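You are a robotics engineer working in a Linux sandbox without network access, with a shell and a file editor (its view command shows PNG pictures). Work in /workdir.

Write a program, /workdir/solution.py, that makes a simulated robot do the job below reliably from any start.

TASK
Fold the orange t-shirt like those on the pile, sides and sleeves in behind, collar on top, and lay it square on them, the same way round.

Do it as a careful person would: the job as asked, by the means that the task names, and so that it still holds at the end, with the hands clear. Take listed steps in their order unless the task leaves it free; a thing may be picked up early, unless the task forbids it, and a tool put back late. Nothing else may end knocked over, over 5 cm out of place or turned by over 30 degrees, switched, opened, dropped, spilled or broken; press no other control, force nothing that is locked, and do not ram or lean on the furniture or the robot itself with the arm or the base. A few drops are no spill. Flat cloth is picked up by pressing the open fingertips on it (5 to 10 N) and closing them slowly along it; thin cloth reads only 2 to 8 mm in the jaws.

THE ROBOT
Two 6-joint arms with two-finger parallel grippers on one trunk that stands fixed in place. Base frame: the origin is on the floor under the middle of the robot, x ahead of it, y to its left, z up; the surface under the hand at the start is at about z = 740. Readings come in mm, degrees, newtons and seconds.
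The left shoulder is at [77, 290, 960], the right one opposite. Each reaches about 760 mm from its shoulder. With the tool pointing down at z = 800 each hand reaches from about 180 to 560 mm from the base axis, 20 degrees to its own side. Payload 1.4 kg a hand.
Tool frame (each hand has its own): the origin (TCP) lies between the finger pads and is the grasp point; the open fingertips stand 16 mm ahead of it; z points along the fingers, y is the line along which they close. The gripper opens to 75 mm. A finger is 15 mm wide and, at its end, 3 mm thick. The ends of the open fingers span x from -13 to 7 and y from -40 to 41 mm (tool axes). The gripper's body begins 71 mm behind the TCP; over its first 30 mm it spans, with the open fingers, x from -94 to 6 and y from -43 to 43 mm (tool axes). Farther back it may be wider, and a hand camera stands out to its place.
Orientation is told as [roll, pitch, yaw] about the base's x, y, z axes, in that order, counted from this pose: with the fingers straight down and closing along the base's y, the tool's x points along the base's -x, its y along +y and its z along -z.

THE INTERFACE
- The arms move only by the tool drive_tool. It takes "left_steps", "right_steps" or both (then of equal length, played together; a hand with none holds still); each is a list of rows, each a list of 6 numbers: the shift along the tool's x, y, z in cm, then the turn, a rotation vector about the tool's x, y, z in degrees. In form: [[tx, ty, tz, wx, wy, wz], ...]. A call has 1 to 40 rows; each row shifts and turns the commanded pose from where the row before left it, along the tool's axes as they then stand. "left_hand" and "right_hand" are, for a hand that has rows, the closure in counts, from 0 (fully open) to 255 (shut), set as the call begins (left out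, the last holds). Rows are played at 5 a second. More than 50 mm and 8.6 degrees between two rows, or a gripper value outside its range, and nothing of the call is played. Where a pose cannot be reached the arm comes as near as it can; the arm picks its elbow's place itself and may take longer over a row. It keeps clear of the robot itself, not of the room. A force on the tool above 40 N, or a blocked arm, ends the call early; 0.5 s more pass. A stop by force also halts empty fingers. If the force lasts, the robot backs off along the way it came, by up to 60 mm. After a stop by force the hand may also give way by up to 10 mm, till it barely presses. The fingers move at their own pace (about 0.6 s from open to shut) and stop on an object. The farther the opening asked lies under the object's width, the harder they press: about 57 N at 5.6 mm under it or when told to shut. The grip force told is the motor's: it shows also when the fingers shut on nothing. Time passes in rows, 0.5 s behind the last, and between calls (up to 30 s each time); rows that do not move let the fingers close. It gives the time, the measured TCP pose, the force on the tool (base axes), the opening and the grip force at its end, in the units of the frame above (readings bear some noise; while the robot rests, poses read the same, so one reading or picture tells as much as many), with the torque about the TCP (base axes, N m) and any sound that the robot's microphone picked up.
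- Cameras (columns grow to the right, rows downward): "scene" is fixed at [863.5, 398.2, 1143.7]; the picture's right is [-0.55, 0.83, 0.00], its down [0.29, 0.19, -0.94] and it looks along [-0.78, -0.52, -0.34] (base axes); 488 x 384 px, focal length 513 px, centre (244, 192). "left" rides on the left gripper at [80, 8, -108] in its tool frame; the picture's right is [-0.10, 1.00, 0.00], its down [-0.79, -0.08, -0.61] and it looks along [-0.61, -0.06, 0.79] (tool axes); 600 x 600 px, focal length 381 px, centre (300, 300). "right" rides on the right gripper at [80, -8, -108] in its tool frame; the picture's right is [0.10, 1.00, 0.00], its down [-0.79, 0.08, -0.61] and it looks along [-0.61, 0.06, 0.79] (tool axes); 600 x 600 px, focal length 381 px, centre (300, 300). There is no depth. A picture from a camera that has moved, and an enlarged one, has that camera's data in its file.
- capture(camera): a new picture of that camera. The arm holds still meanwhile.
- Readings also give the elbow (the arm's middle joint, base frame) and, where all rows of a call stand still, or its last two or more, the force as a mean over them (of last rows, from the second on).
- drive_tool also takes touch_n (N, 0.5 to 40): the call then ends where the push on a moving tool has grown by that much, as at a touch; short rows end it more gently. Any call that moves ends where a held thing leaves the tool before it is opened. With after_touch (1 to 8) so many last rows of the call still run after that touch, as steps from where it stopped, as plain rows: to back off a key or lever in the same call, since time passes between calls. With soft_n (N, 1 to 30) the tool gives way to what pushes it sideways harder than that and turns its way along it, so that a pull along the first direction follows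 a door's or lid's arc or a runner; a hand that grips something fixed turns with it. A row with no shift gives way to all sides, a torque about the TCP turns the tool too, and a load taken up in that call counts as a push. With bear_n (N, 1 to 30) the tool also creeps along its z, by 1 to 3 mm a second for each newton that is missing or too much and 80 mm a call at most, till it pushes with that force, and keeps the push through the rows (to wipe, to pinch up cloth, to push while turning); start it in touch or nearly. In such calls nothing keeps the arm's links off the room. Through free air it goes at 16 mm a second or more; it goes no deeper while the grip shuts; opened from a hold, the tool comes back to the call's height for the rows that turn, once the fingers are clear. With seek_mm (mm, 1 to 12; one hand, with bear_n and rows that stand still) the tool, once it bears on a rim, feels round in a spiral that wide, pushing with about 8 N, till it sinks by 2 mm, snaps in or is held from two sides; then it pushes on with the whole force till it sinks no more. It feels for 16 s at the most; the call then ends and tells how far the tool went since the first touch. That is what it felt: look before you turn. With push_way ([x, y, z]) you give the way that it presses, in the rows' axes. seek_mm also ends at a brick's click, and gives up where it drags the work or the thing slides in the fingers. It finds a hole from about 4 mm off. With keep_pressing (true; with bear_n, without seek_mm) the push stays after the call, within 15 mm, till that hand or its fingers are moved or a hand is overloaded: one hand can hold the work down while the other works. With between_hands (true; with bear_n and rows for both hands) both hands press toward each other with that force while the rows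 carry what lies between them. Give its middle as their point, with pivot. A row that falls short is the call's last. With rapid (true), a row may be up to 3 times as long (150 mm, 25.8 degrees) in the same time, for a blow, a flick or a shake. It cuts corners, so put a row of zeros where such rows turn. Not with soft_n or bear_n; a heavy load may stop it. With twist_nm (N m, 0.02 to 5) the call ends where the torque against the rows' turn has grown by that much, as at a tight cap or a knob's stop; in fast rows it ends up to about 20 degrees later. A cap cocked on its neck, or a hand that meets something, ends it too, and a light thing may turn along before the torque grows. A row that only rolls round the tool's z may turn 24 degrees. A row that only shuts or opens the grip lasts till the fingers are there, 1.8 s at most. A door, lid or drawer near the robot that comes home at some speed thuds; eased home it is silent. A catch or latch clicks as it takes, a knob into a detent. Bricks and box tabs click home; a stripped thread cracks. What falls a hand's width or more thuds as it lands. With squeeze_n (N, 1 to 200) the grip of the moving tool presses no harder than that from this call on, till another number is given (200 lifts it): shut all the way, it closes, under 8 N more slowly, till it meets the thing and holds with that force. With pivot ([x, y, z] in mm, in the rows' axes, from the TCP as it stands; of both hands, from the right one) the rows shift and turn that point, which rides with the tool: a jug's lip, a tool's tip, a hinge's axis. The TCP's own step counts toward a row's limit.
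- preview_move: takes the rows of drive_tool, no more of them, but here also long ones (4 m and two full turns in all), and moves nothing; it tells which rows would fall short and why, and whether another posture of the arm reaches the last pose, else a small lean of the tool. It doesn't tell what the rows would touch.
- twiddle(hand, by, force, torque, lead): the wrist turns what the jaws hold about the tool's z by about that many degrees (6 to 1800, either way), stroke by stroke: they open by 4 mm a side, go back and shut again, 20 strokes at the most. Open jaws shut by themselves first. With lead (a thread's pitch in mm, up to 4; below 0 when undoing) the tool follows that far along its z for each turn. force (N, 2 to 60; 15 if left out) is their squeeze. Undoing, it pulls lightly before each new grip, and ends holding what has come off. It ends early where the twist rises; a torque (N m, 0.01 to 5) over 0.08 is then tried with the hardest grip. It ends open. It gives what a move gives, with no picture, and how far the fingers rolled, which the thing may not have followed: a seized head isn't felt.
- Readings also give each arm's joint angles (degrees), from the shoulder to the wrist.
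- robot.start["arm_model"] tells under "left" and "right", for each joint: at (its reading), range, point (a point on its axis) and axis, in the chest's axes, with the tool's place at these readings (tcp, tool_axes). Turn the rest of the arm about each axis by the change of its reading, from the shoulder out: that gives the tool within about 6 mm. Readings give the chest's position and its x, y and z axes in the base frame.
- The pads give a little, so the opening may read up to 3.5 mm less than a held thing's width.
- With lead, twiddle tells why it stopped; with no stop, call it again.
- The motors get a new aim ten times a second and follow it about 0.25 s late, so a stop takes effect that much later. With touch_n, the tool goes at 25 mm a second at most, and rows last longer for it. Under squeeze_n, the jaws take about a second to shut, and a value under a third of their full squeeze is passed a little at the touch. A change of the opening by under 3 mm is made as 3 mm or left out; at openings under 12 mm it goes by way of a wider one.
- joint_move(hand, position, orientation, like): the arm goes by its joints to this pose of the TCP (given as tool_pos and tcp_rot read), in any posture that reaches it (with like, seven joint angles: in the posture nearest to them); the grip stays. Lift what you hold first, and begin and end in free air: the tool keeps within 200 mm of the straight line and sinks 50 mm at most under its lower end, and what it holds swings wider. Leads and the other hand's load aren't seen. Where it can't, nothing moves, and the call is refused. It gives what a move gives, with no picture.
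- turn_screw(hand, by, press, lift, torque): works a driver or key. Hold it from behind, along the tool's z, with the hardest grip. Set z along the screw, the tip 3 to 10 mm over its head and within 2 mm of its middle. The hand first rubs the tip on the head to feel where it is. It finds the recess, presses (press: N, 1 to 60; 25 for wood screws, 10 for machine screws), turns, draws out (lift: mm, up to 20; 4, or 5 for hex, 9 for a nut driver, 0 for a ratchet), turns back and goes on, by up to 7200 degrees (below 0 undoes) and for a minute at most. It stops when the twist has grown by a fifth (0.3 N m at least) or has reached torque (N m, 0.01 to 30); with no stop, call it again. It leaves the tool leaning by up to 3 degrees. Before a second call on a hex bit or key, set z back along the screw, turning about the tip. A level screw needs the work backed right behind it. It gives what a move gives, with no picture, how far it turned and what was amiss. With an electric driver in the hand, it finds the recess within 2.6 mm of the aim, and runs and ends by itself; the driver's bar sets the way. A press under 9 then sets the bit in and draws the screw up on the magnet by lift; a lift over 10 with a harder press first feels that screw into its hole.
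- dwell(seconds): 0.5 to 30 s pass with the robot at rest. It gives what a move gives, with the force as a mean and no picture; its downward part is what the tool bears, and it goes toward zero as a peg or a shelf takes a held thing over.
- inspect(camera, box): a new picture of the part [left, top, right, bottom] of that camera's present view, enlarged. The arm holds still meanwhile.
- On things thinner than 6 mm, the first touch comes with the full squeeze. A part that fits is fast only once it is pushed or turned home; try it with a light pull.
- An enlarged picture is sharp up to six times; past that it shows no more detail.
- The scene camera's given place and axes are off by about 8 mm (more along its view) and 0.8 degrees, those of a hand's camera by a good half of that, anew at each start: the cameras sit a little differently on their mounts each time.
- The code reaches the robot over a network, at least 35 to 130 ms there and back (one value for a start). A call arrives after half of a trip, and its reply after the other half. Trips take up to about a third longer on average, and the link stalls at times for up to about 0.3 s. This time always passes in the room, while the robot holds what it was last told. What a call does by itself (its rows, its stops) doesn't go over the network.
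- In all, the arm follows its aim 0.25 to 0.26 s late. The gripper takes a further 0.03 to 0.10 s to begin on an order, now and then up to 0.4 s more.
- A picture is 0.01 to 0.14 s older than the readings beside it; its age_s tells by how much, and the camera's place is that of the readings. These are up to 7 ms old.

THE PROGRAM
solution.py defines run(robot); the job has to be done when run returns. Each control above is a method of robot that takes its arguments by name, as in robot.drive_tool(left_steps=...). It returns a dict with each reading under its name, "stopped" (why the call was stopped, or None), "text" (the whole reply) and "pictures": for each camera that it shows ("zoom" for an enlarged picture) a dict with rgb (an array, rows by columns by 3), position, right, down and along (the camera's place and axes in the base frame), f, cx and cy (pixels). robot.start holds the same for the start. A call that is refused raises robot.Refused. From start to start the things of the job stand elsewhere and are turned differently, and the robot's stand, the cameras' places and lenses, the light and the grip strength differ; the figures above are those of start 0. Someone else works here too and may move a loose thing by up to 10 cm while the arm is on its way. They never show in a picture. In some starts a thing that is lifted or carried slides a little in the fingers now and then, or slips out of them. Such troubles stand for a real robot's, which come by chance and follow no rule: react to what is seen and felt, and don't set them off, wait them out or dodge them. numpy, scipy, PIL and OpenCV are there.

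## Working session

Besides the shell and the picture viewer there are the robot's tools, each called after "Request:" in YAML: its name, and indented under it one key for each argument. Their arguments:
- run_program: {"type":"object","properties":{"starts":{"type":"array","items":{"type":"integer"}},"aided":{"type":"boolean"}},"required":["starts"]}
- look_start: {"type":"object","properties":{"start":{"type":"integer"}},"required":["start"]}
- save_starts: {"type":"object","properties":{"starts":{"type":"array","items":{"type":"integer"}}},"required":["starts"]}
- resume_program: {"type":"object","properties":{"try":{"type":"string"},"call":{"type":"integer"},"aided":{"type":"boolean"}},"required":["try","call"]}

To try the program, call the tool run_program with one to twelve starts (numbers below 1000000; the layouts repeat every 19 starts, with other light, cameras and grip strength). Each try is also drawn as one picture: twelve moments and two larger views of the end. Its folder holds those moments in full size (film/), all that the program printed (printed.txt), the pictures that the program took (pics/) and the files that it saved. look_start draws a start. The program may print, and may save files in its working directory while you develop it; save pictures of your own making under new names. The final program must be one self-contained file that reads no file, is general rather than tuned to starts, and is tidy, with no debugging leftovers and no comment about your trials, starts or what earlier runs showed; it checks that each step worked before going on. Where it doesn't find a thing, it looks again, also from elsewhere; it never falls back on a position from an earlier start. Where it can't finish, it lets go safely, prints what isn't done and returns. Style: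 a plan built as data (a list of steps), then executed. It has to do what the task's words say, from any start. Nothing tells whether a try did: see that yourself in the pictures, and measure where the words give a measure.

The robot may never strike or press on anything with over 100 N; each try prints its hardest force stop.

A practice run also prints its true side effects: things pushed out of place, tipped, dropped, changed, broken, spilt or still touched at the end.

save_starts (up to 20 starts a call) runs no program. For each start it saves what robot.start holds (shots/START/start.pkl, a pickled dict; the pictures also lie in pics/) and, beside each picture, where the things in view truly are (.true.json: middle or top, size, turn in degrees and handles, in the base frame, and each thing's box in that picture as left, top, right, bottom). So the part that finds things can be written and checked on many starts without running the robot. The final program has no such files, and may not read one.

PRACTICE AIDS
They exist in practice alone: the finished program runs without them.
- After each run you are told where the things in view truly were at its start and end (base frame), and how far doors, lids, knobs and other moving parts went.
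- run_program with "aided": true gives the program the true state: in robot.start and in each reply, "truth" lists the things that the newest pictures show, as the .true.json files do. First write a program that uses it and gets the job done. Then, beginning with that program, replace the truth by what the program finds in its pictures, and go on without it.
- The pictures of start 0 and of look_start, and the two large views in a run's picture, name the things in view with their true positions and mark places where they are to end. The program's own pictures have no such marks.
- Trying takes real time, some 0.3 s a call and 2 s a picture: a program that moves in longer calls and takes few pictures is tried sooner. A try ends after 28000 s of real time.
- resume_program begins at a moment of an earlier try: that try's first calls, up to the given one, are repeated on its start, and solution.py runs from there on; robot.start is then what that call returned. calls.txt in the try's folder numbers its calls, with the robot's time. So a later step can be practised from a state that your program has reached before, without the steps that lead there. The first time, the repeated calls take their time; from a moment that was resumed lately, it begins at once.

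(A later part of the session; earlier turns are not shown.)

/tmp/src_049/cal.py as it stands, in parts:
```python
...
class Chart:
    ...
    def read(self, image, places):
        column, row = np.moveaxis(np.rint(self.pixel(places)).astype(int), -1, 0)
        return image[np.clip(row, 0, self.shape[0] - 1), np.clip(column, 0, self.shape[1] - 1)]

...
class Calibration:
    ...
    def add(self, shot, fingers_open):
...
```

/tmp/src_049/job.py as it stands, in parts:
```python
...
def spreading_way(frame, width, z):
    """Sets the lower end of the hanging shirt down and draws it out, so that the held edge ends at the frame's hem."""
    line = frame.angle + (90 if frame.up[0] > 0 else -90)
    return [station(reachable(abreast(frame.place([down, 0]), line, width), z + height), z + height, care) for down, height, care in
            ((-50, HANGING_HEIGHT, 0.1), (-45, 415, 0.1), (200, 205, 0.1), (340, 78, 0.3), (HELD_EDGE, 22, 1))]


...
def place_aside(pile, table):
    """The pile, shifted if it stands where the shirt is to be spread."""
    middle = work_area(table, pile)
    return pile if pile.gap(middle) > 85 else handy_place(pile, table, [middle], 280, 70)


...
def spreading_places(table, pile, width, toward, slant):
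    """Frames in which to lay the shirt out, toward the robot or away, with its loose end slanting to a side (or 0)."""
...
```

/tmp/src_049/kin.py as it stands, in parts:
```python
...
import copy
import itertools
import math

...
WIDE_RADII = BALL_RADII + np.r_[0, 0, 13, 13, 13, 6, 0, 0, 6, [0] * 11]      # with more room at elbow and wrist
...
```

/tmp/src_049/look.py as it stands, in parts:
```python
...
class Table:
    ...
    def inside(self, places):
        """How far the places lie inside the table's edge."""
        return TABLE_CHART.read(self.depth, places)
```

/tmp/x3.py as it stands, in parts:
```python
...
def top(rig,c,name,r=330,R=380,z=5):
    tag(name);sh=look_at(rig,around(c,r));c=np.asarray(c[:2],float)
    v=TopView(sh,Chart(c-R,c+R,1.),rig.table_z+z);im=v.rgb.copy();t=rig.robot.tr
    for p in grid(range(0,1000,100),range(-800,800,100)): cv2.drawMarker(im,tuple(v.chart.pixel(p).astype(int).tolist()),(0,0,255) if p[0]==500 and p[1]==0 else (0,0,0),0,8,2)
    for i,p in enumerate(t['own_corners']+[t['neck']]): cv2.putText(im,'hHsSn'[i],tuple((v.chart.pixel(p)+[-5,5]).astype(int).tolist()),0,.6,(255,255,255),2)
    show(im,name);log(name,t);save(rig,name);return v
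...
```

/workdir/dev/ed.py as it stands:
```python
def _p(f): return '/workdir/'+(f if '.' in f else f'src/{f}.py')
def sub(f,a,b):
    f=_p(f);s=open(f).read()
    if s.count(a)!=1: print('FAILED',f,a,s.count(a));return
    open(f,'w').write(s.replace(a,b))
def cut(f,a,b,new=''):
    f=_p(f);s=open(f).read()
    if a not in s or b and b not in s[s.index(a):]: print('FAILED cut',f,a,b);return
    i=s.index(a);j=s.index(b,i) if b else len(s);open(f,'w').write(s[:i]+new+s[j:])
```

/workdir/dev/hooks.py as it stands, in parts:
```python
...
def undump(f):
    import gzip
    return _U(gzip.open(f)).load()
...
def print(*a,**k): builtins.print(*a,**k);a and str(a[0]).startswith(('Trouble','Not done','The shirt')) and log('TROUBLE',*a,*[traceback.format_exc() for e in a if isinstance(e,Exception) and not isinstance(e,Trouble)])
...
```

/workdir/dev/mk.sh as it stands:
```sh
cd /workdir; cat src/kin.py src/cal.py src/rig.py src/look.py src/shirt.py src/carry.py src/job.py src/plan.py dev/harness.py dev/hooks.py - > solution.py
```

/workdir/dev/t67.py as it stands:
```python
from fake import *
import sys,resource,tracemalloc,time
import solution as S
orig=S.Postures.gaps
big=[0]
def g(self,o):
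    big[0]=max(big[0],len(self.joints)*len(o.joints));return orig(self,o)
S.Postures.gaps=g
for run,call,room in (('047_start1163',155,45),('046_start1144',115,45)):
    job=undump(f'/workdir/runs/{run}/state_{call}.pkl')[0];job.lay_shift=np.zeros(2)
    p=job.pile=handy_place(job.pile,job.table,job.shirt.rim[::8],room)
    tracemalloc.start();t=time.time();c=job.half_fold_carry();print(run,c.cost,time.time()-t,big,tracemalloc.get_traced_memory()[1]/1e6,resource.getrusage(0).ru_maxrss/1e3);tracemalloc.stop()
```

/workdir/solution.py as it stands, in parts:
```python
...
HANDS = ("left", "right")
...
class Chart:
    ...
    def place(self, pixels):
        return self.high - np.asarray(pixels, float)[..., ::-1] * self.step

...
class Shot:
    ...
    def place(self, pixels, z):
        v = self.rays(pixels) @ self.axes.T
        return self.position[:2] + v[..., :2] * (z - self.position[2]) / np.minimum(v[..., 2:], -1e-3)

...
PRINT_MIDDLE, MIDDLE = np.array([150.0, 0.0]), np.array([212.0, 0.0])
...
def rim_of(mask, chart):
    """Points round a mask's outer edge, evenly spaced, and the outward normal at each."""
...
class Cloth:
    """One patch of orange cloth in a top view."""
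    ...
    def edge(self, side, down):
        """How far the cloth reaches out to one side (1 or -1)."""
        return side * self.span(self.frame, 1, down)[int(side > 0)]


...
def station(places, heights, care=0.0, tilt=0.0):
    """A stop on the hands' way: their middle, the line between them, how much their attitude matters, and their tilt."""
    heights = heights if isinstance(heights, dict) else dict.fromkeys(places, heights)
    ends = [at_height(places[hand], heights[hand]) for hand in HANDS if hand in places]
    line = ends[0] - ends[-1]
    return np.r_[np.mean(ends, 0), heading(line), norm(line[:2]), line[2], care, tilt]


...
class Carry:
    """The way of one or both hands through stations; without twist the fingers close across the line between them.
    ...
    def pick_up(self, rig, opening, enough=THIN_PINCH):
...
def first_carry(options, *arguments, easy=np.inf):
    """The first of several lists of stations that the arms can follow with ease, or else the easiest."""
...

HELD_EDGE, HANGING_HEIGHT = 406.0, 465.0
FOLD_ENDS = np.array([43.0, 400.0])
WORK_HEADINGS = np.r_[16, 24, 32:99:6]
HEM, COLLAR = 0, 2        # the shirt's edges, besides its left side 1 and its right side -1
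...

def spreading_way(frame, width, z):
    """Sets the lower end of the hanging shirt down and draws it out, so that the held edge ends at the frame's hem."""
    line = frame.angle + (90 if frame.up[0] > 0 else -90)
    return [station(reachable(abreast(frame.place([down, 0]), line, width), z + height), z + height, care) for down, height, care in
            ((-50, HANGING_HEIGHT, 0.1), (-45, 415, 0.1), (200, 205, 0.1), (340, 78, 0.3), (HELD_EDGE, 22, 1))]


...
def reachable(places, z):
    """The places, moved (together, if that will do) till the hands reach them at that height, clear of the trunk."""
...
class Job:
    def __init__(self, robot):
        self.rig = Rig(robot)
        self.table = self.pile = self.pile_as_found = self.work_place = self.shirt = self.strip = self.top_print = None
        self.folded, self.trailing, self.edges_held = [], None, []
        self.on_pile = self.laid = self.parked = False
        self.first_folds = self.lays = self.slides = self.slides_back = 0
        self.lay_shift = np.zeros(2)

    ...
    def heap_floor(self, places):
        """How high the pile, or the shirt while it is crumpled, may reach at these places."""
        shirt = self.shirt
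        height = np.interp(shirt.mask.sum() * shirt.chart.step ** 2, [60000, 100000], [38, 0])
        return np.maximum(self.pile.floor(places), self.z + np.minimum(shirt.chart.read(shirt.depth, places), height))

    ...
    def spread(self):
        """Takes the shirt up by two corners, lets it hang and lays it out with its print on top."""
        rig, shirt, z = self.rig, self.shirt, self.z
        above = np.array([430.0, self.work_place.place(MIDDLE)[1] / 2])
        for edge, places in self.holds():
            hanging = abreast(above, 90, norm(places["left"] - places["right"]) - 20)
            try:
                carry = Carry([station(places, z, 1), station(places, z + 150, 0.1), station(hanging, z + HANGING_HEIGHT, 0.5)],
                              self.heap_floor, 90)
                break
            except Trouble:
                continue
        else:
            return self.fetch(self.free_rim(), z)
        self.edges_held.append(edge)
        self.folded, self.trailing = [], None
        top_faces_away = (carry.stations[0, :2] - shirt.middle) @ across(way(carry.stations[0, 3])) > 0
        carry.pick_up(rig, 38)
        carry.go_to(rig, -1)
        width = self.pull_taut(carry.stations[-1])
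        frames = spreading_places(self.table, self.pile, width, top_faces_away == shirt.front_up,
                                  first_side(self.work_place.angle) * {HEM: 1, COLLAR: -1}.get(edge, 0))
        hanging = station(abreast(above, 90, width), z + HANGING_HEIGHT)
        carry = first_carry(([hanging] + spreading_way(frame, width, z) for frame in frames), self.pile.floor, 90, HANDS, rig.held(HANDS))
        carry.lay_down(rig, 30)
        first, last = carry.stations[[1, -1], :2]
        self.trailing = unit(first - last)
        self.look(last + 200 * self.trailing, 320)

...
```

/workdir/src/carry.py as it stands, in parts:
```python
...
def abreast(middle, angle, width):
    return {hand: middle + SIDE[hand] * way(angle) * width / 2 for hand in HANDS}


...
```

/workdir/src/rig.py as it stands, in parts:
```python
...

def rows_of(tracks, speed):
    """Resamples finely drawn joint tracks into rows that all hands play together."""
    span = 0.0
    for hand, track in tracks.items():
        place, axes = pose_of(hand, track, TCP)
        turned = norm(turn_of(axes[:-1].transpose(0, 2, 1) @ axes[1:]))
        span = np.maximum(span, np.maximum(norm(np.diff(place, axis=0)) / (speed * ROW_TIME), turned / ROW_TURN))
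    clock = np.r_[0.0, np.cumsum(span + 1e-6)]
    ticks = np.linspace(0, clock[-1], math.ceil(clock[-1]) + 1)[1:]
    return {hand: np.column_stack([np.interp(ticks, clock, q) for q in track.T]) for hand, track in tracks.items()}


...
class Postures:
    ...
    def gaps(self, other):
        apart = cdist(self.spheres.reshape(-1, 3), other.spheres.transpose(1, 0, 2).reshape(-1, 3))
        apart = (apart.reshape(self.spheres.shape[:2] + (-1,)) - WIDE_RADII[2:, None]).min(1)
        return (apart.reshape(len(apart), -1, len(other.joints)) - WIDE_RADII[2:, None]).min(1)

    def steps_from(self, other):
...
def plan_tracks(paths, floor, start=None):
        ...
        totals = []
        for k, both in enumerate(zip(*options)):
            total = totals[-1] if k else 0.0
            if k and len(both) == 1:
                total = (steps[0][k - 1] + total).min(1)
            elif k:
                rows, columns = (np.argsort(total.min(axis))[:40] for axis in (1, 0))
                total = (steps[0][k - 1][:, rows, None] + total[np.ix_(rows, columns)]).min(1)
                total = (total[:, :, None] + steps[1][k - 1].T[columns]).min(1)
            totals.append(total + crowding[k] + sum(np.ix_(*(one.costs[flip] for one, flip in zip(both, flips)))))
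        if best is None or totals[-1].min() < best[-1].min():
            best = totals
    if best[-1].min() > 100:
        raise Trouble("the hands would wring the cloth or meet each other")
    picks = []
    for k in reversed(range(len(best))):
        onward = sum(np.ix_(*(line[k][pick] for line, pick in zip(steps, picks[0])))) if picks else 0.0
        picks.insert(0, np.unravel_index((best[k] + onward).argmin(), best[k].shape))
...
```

View /workdir/pics/a.png

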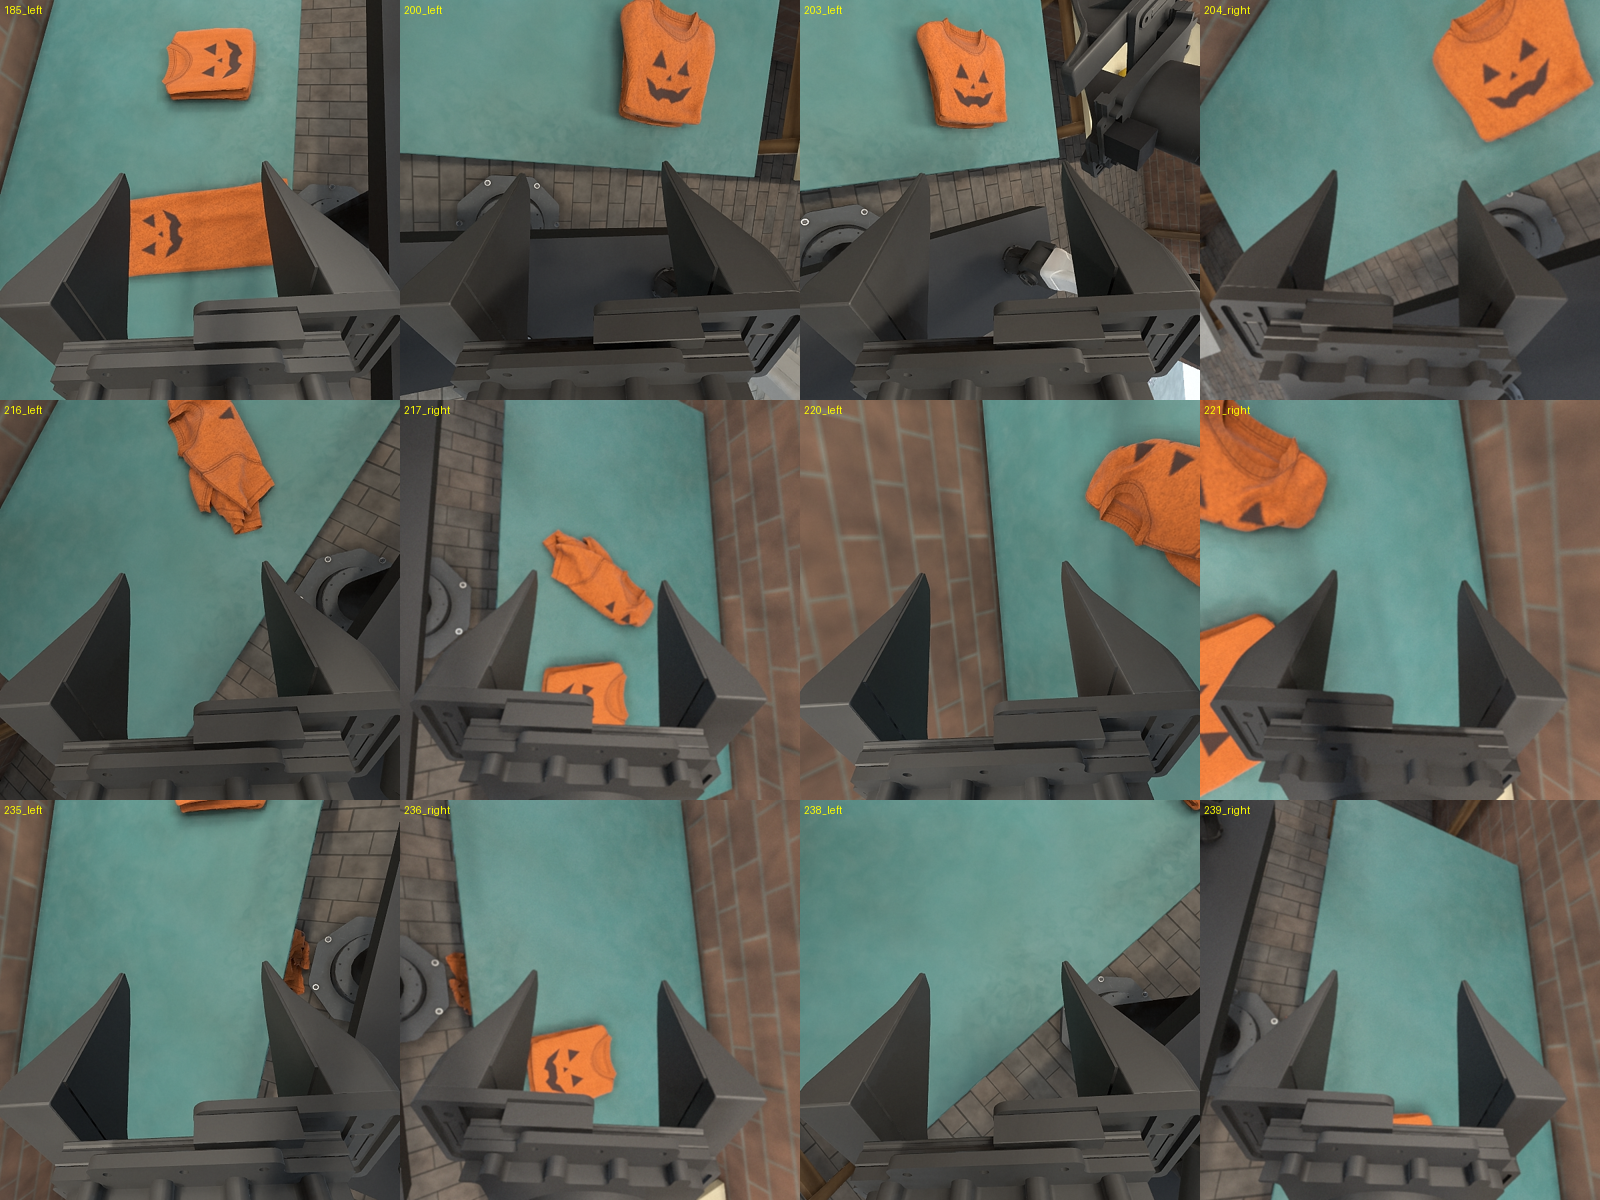

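```bash
cd /workdir; python3 - <<'E'
exec(open('dev/ed.py').read())
sub('rig','''        apart = cdist(self.spheres.reshape(-1, 3), other.spheres.transpose(1, 0, 2).reshape(-1, 3))
        apart = (apart.reshape(self.spheres.shape[:2] + (-1,)) - WIDE_RADII[2:, None]).min(1)
        return (apart.reshape(len(apart), -1, len(other.joints)) - WIDE_RADII[2:, None]).min(1)
''','''        radii = WIDE_RADII[2:, None] + WIDE_RADII[2:]
        return least_of(cdist(self.spheres[:, i], other.spheres[:, j]) - radii[i, j] for i, j in np.ndindex(radii.shape))
''')
sub('rig','''                total = (total[:, :, None] + steps[1][k - 1].T[columns]).min(1)
''','''                total = least_of(map(np.add.outer, total.T, steps[1][k - 1].T[columns]))
''')
sub('rig','''def rows_of(tracks, speed):''','''def least_of(arrays):
    """Their minimum, element by element, without holding them all in memory."""
    return functools.reduce(np.minimum, arrays)


def rows_of(tracks, speed):''')
sub('kin','import itertools\n','import functools\nimport itertools\n')
E
sed -n 1,22p src/kin.py; sed -n 279,326p src/job.py; ls -d runs/04[3-7]_start* | while read d; do s=${d##*start}; echo -n "$d:L$((s%19)):$(ls $d | grep -c state_) "; done; ls -ld --time-style=+%T runs/049_*; grep -n "class Cloth" -A32 src/shirt.py; sh dev/mk.sh </dev/null; (cd dev; timeout 60 python3 t67.py)
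```

```text
"""Spreads the orange t-shirt out, folds it like those on the pile and lays it square on them.

The steps are listed in PLAN, at the end of this file; each has a test that tells from the pictures whether it is done.
"""
import collections
import contextlib
import copy
import functools
import itertools
import math

import cv2
import numpy as np
from scipy import ndimage
from scipy.spatial import cKDTree
from scipy.spatial.distance import cdist
from scipy.spatial.transform import Rotation

# ---------------------------------------------------------------- geometry (mm, degrees)

UP = np.array([0.0, 0.0, 1.0])

        return bool(abs(collar - np.interp(abs(side), *OUTLINE[:5].T[::-1])) < 20
                    and abs(hem - SHIRT_LENGTH - 4) < (24 if hem_shows else 45))

    def band_is_flat(self):
        """Whether the middle band of the shirt, which will show in the end, lies flat with its front up."""
        return bool(self.shirt and self.shirt.frame and all(map(self.line_is_flat, (-56, 0, 56)))
                    and np.all(np.abs(self.shirt.print_offset) < [25, 20]))

    def side_is_spread(self, side, least=120):
        shows = {down: self.in_the_open(self.shirt.frame.place([down, 130 * side]), 0) for down in (80, 150, 250, 370)}
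        return all(self.shirt.edge(side, down) > (least if shown else least - 22) for down, shown in shows.items())

    def is_spread(self):
        """Whether the shirt lies ready for folding; it keeps pleats unless the last of several lifts is by a side."""
        from_heap = self.edges_held[:1] == [None]
        if len(self.edges_held) < 2 + from_heap or self.edges_held[-1] not in (1, -1) or not self.band_is_flat():
            return False
        held, first = self.edges_held[-1], first_side(self.work_place.angle)
        least = {held: 120 if held == first else 85}
        return all(self.side_is_spread(side, least.get(side, max(146 - 2 * len(self.edges_held), 120))) for side in (1, -1))

    def heap_floor(self, places):
        """How high the pile, or the shirt while it is crumpled, may reach at these places."""
        shirt = self.shirt
        height = np.interp(shirt.mask.sum() * shirt.chart.step ** 2, [60000, 100000], [38, 0])
        return np.maximum(self.pile.floor(places), self.z + np.minimum(shirt.chart.read(shirt.depth, places), height))

    def free_rim(self):
        """Places just inside the shirt's rim where the fingers can press on the table."""
        points = self.shirt.inset(18)
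        points = points[self.in_the_open(points, 14)]
        if not len(points):
            raise Trouble("no part of the shirt lies free on the table")
        return points

    def corner_pairs(self, leading=None, width=150, line=None, limit=np.inf):
        """Places for the hands, the best first: the two corners that lead in a direction, or else the cloth's two ends.

        They lie at least that width apart; with a line, the left hand's place lies that far along it from the other.
        To lead beyond the limit is of no account.
        """
        points = self.free_rim()
        lines = points[:, None] - points
        merit = norm(lines)
        fits = (np.outer(*(pinch_margin(hand, points) > 0 for hand in HANDS)) & (lines[..., 1] > -0.35 * norm(lines))
                & ((norm(lines) if line is None else lines @ line) > width))
        if leading is not None:
            lead = np.minimum(points @ leading, limit)
runs/043_start1106:L4:6 runs/043_start1113:L11:9 runs/043_start1117:L15:9 runs/043_start1119:L17:4 runs/044_start1106:L4:4 runs/044_start1117:L15:9 runs/044_start1119:L17:5 runs/044_start1132:L11:7 runs/045_start1103:L1:6 runs/045_start1106:L4:5 runs/045_start1113:L11:8 runs/045_start1117:L15:9 runs/045_start1119:L17:4 runs/045_start1138:L17:9 runs/046_start1140:L0:13 runs/046_start1141:L1:14 runs/046_start1142:L2:11 runs/046_start1143:L3:9 runs/046_start1144:L4:14 runs/046_start1145:L5:8 runs/046_start1146:L6:10 runs/046_start1147:L7:17 runs/046_start1148:L8:10 runs/046_start1149:L9:11 runs/046_start1150:L10:7 runs/046_start1151:L11:27 runs/047_start1152:L12:27 runs/047_start1153:L13:10 runs/047_start1154:L14:10 runs/047_start1155:L15:33 runs/047_start1156:L16:21 runs/047_start1157:L17:17 runs/047_start1158:L18:17 runs/047_start1159:L0:26 runs/047_start1160:L1:27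 runs/047_start1161:L2:24 runs/047_start1162:L3:10 runs/047_start1163:L4:38 drwxr-xr-x 4 agent agent 4096 05:47:11 runs/049_start1176
drwxr-xr-x 4 agent agent 4096 07:04:03 runs/049_start1177
drwxr-xr-x 4 agent agent 4096 06:01:17 runs/049_start1178
drwxr-xr-x 4 agent agent 4096 05:53:49 runs/049_start1179
drwxr-xr-x 4 agent agent 4096 06:26:54 runs/049_start1180
drwxr-xr-x 4 agent agent 4096 05:53:47 runs/049_start1181
drwxr-xr-x 4 agent agent 4096 06:51:38 runs/049_start1182
drwxr-xr-x 4 agent agent 4096 05:58:37 runs/049_start1183
drwxr-xr-x 4 agent agent 4096 06:17:27 runs/049_start1184
drwxr-xr-x 4 agent agent 4096 05:53:32 runs/049_start1185
drwxr-xr-x 4 agent agent 4096 06:18:42 runs/049_start1189
drwxr-xr-x 4 agent agent 4096 06:10:13 runs/049_start1193
96:class Cloth:
97-    """One patch of orange cloth in a top view."""
98-
99-    def __init__(self, view, mask, folded=()):
100-        self.view, self.chart, self.mask = view, view.chart, mask
101-        self.rim, self.normals = rim_of(mask, self.chart)
102-        self.middle = self.chart.place(np.argwhere(mask).mean(0)[::-1])
103-        self.depth = cv2.distanceTransform(mask.astype(np.uint8), cv2.DIST_L2, 5) * self.chart.step
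104-        ink = view.ink & (self.depth > 8)
105-        self.front_up = ink.sum() * self.chart.step ** 2 > 600
106-        self.print_frame, self.print_score = find_print(ink, self.chart)
107-        self.frame = fit_outline(self.rim, self.normals, self.print_frame, folded) if self.print_score > PRINT_FOUND else None
108-
109-    @property
110-    def print_offset(self):
111-        return self.frame.own(self.print_frame.place(PRINT_MIDDLE)) - PRINT_MIDDLE
112-
113-    def unseen_rim(self):
114-        return self.rim[~self.chart.read(self.view.seen, self.rim + 8 * self.normals)]
115-
116-    def inset(self, depth):
117-        """Points that lie that far inside the rim."""
118-        return np.vstack([rim_of(part, self.chart)[0] for part in parts_of(self.depth > depth, self.chart, 100)])
119-
120-    def span(self, frame, axis, at):
121-        """Where the cloth begins and ends along one axis of a frame, on a line at that value of the other."""
122-        own = np.moveaxis(np.meshgrid(np.arange(-330.0, 520.0), at + np.arange(-8, 9, 4)), 0, -1)
123-        inside = self.chart.read(self.mask, frame.place(own[..., ::-1] if axis else own))
124-        return np.median([line[on, 0][[0, -1]] if on.any() else [np.nan] * 2 for line, on in zip(own, inside)], 0)
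125-
126-    def ends(self, side):
127-        return self.span(self.frame, 0, side)
128-
047_start1163 39.67633401600657 21.12537455558777 [0] 47.347328 176.324
046_start1144 45.75387324971781 22.55285954475403 [0] 48.377691 197.512
```

```bash
cd /workdir; cat > dev/t68.py <<'E'
from fake import *
import glob
np.set_printoptions(precision=0,suppress=True)
for run in ('047_start1158','046_start1142','046_start1145','047_start1157','046_start1151','047_start1155','046_start1141'):
    fs=sorted(glob.glob(f'/workdir/runs/{run}/state_*.pkl'),key=lambda f:int(f.split('_')[-1][:-4]))
    areas=[]
    for f in fs[:14]:
        job=undump(f)[0]
        if job.shirt is not None: areas.append((int(job.shirt.mask.sum()*job.shirt.chart.step**2/1000),job.shirt.frame is not None))
    job=undump(fs[3])[0]
    print(run,'L',int(run[-4:])%19,areas)
    pile=place_aside(job.pile,job.table)
    for toward in (True,False):
        for width in (200,330,450):
            for slant in (0,1):
                f=spreading_places(job.table,pile,width,toward,slant)[0];w=spreading_way(f,width,job.z)
                ins=lambda s:job.table.inside(np.array(list(abreast(s[:2],s[3],s[4]).values())))
                print('  ',toward,width,slant,round(f.angle),'first',w[0][:2],ins(w[0]),'last',w[-1][:2],ins(w[-1]))
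E
cd dev; timeout 120 python3 t68.py
```

```text
047_start1158 L 18 [(34, False), (94, False), (115, True), (118, True), (124, True), (97, True), (119, True), (103, True), (109, True), (113, False), (122, True), (114, True), (125, True)]
   True 200 0 -5 first [745.  47.] [290. 295.] last [297.  87.] [22.  2.]
   True 200 1 20 first [696.  62.] [380. 309.] last [298. -76.] [-25.  42.]
   True 330 0 -5 first [761.  47.] [268. 263.] last [307.  87.] [38.  5.]
   True 330 1 15 first [713.  56.] [365. 261.] last [303. -50.] [-25.  52.]
   True 450 0 0 first [752.  50.] [263. 239.] last [296.  50.] [12.  5.]
   True 450 1 15 first [711.  52.] [349. 226.] last [313. -60.] [-30.  75.]
   False 200 0 175 first [229.  73.] [-48. -68.] last [683.  33.] [350. 348.]
   False 200 1 150 first [273. 341.] [ 40. -62.] last [662. 113.] [330. 328.]
   False 330 0 175 first [239.  83.] [-32. -65.] last [693.  43.] [335. 325.]
   False 330 1 160 first [256. 290.] [ 30. -85.] last [660. 134.] [285. 318.]
   False 450 0 175 first [239. 133.] [-28. -70.] last [693.  93.] [272. 329.]
   False 450 1 165 first [255. 218.] [ 30. -90.] last [659. 100.] [268. 310.]
046_start1142 L 2 [(35, False), (82, False), (107, True), (113, True), (135, True), (98, True), (137, True), (102, True), (65, True)]
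   True 200 0 -10 first [746.  69.] [288. 310.] last [309. 154.] [28.  5.]
   True 200 1 15 first [687. 104.] [363. 328.] last [283.  10.] [-35.  28.]
   True 330 0 -5 first [761.  77.] [279. 288.] last [307. 117.] [20. 10.]
   True 330 1 15 first [697. 100.] [354. 296.] last [293.  -0.] [-45.  59.]
   True 450 0 -5 first [761.  77.] [278. 289.] last [307. 117.] [22. 10.]
   True 450 1 15 first [701.  96.] [338. 273.] last [303. -10.] [-53.  88.]
   False 200 0 165 first [247. 178.] [-30. -70.] last [681.  66.] [342. 370.]
   False 200 1 155 first [263. 271.] [ -2. -78.] last [664.  78.] [345. 338.]
   False 330 0 175 first [239. 113.] [-50. -58.] last [693.  73.] [346. 354.]
   False 330 1 160 first [254. 270.] [ -2. -95.] last [664. 114.] [335. 324.]
   False 450 0 175 first [239. 143.] [-50. -62.] last [693. 103.] [346. 360.]
   False 450 1 165 first [255. 258.] [ -2. -91.] last [659. 140.] [343. 318.]
046_start1145 L 5 [(35, False), (89, True), (105, True), (134, True), (104, True), (67, True)]
   True 200 0 0 first [732.  20.] [252. 256.] last [276.  20.] [45. 42.]
   True 200 1 20 first [694.  60.] [324. 260.] last [278. -96.] [10. 78.]
   True 330 0 0 first [732.  10.] [250. 244.] last [276.  10.] [48. 40.]
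   True 330 1 20 first [682. 100.] [328. 250.] last [278. -56.] [-10.  98.]
   True 450 0 -5 first [741.  37.] [203. 248.] last [287.  77.] [80. 32.]
   True 450 1 15 first [699. 102.] [285. 226.] last [283. -10.] [ -5. 102.]
   False 200 0 180 first [208.  10.] [-25. -28.] last [664.  10.] [320. 321.]
   False 200 1 150 first [263. 341.] [ 88. -18.] last [658. 113.] [275. 376.]
   False 330 0 180 first [218.  10.] [-12. -20.] last [674.  10.] [308. 301.]
   False 330 1 160 first [252. 290.] [ 82. -35.] last [662. 134.] [230. 372.]
   False 450 0 175 first [229. 143.] [ 22. -25.] last [683. 103.] [226. 319.]
   False 450 1 165 first [257. 198.] [ 90. -38.] last [667.  80.] [219. 367.]
047_start1157 L 17 [(35, False), (83, False), (100, True), (89, False), (121, False), (108, True), (110, True), (138, True), (105, True), (70, True), (70, True)]
   True 200 0 -10 first [728.  55.] [273. 315.] last [279. 134.] [151.  67.]
   True 200 1 20 first [662. 132.] [301. 367.] last [258.  -6.] [ 56. -12.]
   True 330 0 -10 first [728.  85.] [195. 285.] last [279. 164.] [174.  34.]
   True 330 1 15 first [689. 126.] [244. 339.] last [273.  20.] [ 76. -25.]
   True 450 0 -10 first [738. 115.] [118. 263.] last [289. 194.] [206.  14.]
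   True 450 1 15 first [691. 130.] [209. 311.] last [293.  30.] [ 91. -35.]
   False 200 0 160 first [234. 240.] [135.  42.] last [662.  84.] [287. 285.]
   False 200 1 150 first [253. 341.] [183.  60.] last [648. 113.] [271. 292.]
   False 330 0 170 first [228. 205.] [130.  28.] last [671. 126.] [203. 276.]
   False 330 1 160 first [252. 290.] [191.  35.] last [662. 134.] [194. 260.]
   False 450 0 175 first [215. 223.] [119.  -9.] last [663. 183.] [131. 272.]
   False 450 1 165 first [257. 248.] [191.  18.] last [661. 130.] [148. 210.]
046_start1151 L 11 [(35, False), (95, True), (82, False), (91, False), (81, False), (109, True), (126, True), (96, True), (65, True), (65, True), (65, True), (65, True), (65, True)]
   True 200 0 30 first [ 697. -109.] [212. 166.] last [ 302. -337.] [ 92. 283.]
   True 200 1 30 first [ 697. -109.] [212. 166.] last [ 302. -337.] [ 92. 283.]
   True 330 0 25 first [ 711. -129.] [179. 111.] last [ 304. -322.] [ 25. 333.]
   True 330 1 25 first [ 711. -129.] [179. 111.] last [ 304. -322.] [ 25. 333.]
   True 450 0 20 first [ 696. -180.] [156.  85.] last [ 298. -336.] [-20. 371.]
   True 450 1 20 first [ 696. -180.] [156.  85.] last [ 298. -336.] [-20. 371.]
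   False 200 0 210 first [ 253. -341.] [ 58. 249.] last [ 648. -113.] [180. 213.]
   False 200 1 170 first [216. -87.] [-108.    7.] last [ 605. -148.] [214. 305.]
   False 330 0 190 first [ 228. -225.] [-78. 189.] last [ 671. -146.] [182. 179.]
   False 330 1 170 first [258. -73.] [-124.   65.] last [ 629. -146.] [191. 275.]
   False 450 0 185 first [ 219. -213.] [-131.  209.] last [ 673. -173.] [164. 160.]
   False 450 1 170 first [ 222. -211.] [-87. 164.] last [ 605. -230.] [200. 265.]
047_start1155 L 15 [(36, False), (36, False), (36, False), (36, False), (36, False), (33, False), (60, True), (62, True), (104, False), (119, True), (106, True), (137, True), (96, True)]
   True 200 0 -30 first [697. 149.] [314. 225.] last [302. 377.] [248.  97.]
   True 200 1 10 first [628. 219.] [375. 263.] last [257. 176.] [ 78. -35.]
   True 330 0 -30 first [695. 159.] [267. 166.] last [312. 387.] [269.  50.]
   True 330 1 10 first [640. 249.] [308. 256.] last [251. 218.] [100. -46.]
   True 450 0 -25 first [681. 177.] [212. 119.] last [304. 382.] [216. -12.]
   True 450 1 10 first [636. 297.] [242. 253.] last [229. 236.] [ 92. -83.]
   False 200 0 150 first [249. 421.] [212.  65.] last [638. 193.] [346. 212.]
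   False 200 1 150 first [249. 421.] [212.  65.] last [638. 193.] [346. 212.]
   False 330 0 150 first [277. 471.] [180.  58.] last [636. 243.] [253. 182.]
   False 330 1 150 first [277. 471.] [180.  58.] last [636. 243.] [253. 182.]
   False 450 0 170 first [234. 405.] [152. -18.] last [635. 320.] [171. 211.]
   False 450 1 165 first [255. 428.] [142.   4.] last [629. 310.] [173. 189.]
046_start1141 L 1 [(35, False), (98, False), (123, True), (115, True), (135, True), (103, True), (70, True), (70, True)]
   True 200 0 -20 first [716.  90.] [315. 256.] last [288. 246.] [192.  60.]
   True 200 1 15 first [641. 188.] [341. 311.] last [243. 100.] [ 57. -37.]
   True 330 0 -20 first [720. 120.] [233. 221.] last [298. 276.] [192.  32.]
   True 330 1 15 first [665. 178.] [299. 288.] last [279.  90.] [ 95. -48.]
   True 450 0 -20 first [702. 154.] [168. 177.] last [298. 316.] [136.   4.]
   True 450 1 10 first [664. 247.] [202. 290.] last [239. 192.] [ 79. -53.]
   False 200 0 160 first [234. 240.] [136.  16.] last [662.  84.] [358. 212.]
   False 200 1 150 first [263. 341.] [166.  74.] last [658. 113.] [336. 225.]
   False 330 0 170 first [228. 205.] [130. -57.] last [671. 126.] [278. 205.]
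   False 330 1 160 first [252. 290.] [150.   6.] last [662. 134.] [267. 187.]
   False 450 0 175 first [219. 213.] [108. -95.] last [673. 173.] [207. 202.]
   False 450 1 165 first [257. 248.] [141. -67.] last [661. 130.] [223. 140.]
```

```bash
cd /workdir; python3 - <<'E'
exec(open('dev/ed.py').read())
sub('shirt','''        self.rim, self.normals = rim_of(mask, self.chart)
        self.middle = self.chart.place(np.argwhere''','''        self.rim, self.normals = rim_of(mask, self.chart)
        self.area = mask.sum() * self.chart.step ** 2
        self.middle = self.chart.place(np.argwhere''')
sub('job','np.interp(shirt.mask.sum() * shirt.chart.step ** 2, [60000','np.interp(shirt.area, [60000')
sub('job','HELD_EDGE, HANGING_HEIGHT = 406.0, 465.0\n','HELD_EDGE, HANGING_HEIGHT = 406.0, 465.0\nBUNDLE_AREA, BUNDLE_MARGIN = 75000.0, 90.0\n')
sub('job','''def spreading_way(frame, width, z):
    """Sets the lower end of the hanging shirt down and draws it out, so that the held edge ends at the frame's hem."""''',
'''def spreading_way(frame, width, z, short):
    """Sets the lower end of the hanging shirt down and draws it out, till the held edge is that much short of the frame's hem."""''')
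sub('job','(340, 78, 0.3), (HELD_EDGE, 22, 1))]','(340 - short, 78, 0.3), (HELD_EDGE - short, 22, 1))]')
sub('job','self.on_pile = self.laid = self.parked = False','self.handled = self.on_pile = self.laid = self.parked = False')
sub('job','''        """Takes the shirt up by two corners, lets it hang and lays it out with its print on top."""''',
'''        """Takes the shirt up by two corners, lets it hang and lays it out with its print on top.

        Unlike a loose heap, a bundle of folds may not fall open, so it is let go well inside the table's edge.
        """''')
sub('job','''        carry.pick_up(rig, 38)
''','''        toward = top_faces_away == shirt.front_up
        short = BUNDLE_MARGIN if toward and self.handled and shirt.area < BUNDLE_AREA else 0.0
        self.handled = True
        carry.pick_up(rig, 38)
''')
sub('job','''spreading_places(self.table, self.pile, width, top_faces_away == shirt.front_up,
''','''spreading_places(self.table, self.pile, width, toward,
''')
sub('job','''        carry = first_carry(([hanging] + spreading_way(frame, width, z) for frame in frames), self.pile.floor, 90, HANDS, rig.held(HANDS))
''','''        ways = ([hanging] + spreading_way(frame, width, z, short) for frame in frames)
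        carry = first_carry(ways, self.pile.floor, 90, HANDS, rig.held(HANDS))
''')
sub('job','''        self.folded, self.trailing, self.edges_held = [], None, []
        Carry([station(reachable({hand: spot}''','''        self.folded, self.trailing, self.edges_held, self.handled = [], None, [], True
        Carry([station(reachable({hand: spot}''')
E
cat > dev/t69.py <<'E'
from fake import *
import glob
for run in ('047_start1158','046_start1142','046_start1151','047_start1155'):
    fs=sorted(glob.glob(f'/workdir/runs/{run}/state_*.pkl'),key=lambda f:int(f.split('_')[-1][:-4]))
    job=undump(fs[3])[0];pile=place_aside(job.pile,job.table);z=job.z
    c=Cloth(job.shirt.view,job.shirt.mask);job.shirt=c;job.heap_floor(np.array([[400.,0,800]]))
    above=np.array([430.0, job.work_place.place(MIDDLE)[1] / 2])
    for width in (220,400):
        frames=spreading_places(job.table,pile,width,True,0);h=station(abreast(above,90,width),z+HANGING_HEIGHT)
        held={k:t[-2] for k,t in Carry([station(abreast(above,90,width),z+150),h],pile.floor,90).tracks.items()}
        k=first_carry(([h]+spreading_way(f,width,z,90.) for f in frames),pile.floor,90,HANDS,held);s=k.stations[-1]
        print(run,c.area,width,round(k.cost,1),job.table.inside(np.array(list(abreast(s[:2],s[3],s[4]).values()))).round())
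E
sh dev/mk.sh </dev/null; (cd dev; timeout 60 python3 t69.py); cat src/{kin,cal,rig,look,shirt,carry,job,plan}.py > solution.py; python3 -c "import solution"; diff /tmp/clean_049.py solution.py; cp solution.py /tmp/clean_050.py
```

```text
047_start1158 115864.0 220 11.1 [112.  90.]
047_start1158 115864.0 400 9.8 [102.  95.]
046_start1142 107560.0 220 11.9 [118.  90.]
046_start1142 107560.0 400 9.9 [102.  90.]
046_start1151 82988.0 220 12.7 [ 88. 292.]
046_start1151 82988.0 400 11.8 [ 37. 346.]
047_start1155 36290.0 220 17.8 [317. 113.]
047_start1155 36290.0 400 12.5 [297.  37.]
7a8
> import functools
492a494,498
> def least_of(arrays):
>     """Their minimum, element by element, without holding them all in memory."""
>     return functools.reduce(np.minimum, arrays)
> 
> 
545,547c551,552
<         apart = cdist(self.spheres.reshape(-1, 3), other.spheres.transpose(1, 0, 2).reshape(-1, 3))
<         apart = (apart.reshape(self.spheres.shape[:2] + (-1,)) - WIDE_RADII[2:, None]).min(1)
<         return (apart.reshape(len(apart), -1, len(other.joints)) - WIDE_RADII[2:, None]).min(1)
---
>         radii = WIDE_RADII[2:, None] + WIDE_RADII[2:]
>         return least_of(cdist(self.spheres[:, i], other.spheres[:, j]) - radii[i, j] for i, j in np.ndindex(radii.shape))
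571c576
<                 total = (total[:, :, None] + steps[1][k - 1].T[columns]).min(1)
---
>                 total = least_of(map(np.add.outer, total.T, steps[1][k - 1].T[columns]))
937a943
>         self.area = mask.sum() * self.chart.step ** 2
1360a1367
> BUNDLE_AREA, BUNDLE_MARGIN = 75000.0, 90.0
1391,1392c1398,1399
< def spreading_way(frame, width, z):
<     """Sets the lower end of the hanging shirt down and draws it out, so that the held edge ends at the frame's hem."""
---
> def spreading_way(frame, width, z, short):
>     """Sets the lower end of the hanging shirt down and draws it out, till the held edge is that much short of the frame's hem."""
1395c1402
<             ((-50, HANGING_HEIGHT, 0.1), (-45, 415, 0.1), (200, 205, 0.1), (340, 78, 0.3), (HELD_EDGE, 22, 1))]
---
>             ((-50, HANGING_HEIGHT, 0.1), (-45, 415, 0.1), (200, 205, 0.1), (340 - short, 78, 0.3), (HELD_EDGE - short, 22, 1))]
1560c1567
<         self.on_pile = self.laid = self.parked = False
---
>         self.handled = self.on_pile = self.laid = self.parked = False
1660c1667
<         height = np.interp(shirt.mask.sum() * shirt.chart.step ** 2, [60000, 100000], [38, 0])
---
>         height = np.interp(shirt.area, [60000, 100000], [38, 0])
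1724c1731,1734
<         """Takes the shirt up by two corners, lets it hang and lays it out with its print on top."""
---
>         """Takes the shirt up by two corners, lets it hang and lays it out with its print on top.
> 
>         Unlike a loose heap, a bundle of folds may not fall open, so it is let go well inside the table's edge.
>         """
1739a1750,1752
>         toward = top_faces_away == shirt.front_up
>         short = BUNDLE_MARGIN if toward and self.handled and shirt.area < BUNDLE_AREA else 0.0
>         self.handled = True
1743c1756
<         frames = spreading_places(self.table, self.pile, width, top_faces_away == shirt.front_up,
---
>         frames = spreading_places(self.table, self.pile, width, toward,
1746c1759,1760
<         carry = first_carry(([hanging] + spreading_way(frame, width, z) for frame in frames), self.pile.floor, 90, HANDS, rig.held(HANDS))
---
>         ways = ([hanging] + spreading_way(frame, width, z, short) for frame in frames)
>         carry = first_carry(ways, self.pile.floor, 90, HANDS, rig.held(HANDS))
1936c1950
<         self.folded, self.trailing, self.edges_held = [], None, []
---
>         self.folded, self.trailing, self.edges_held, self.handled = [], None, [], True
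```

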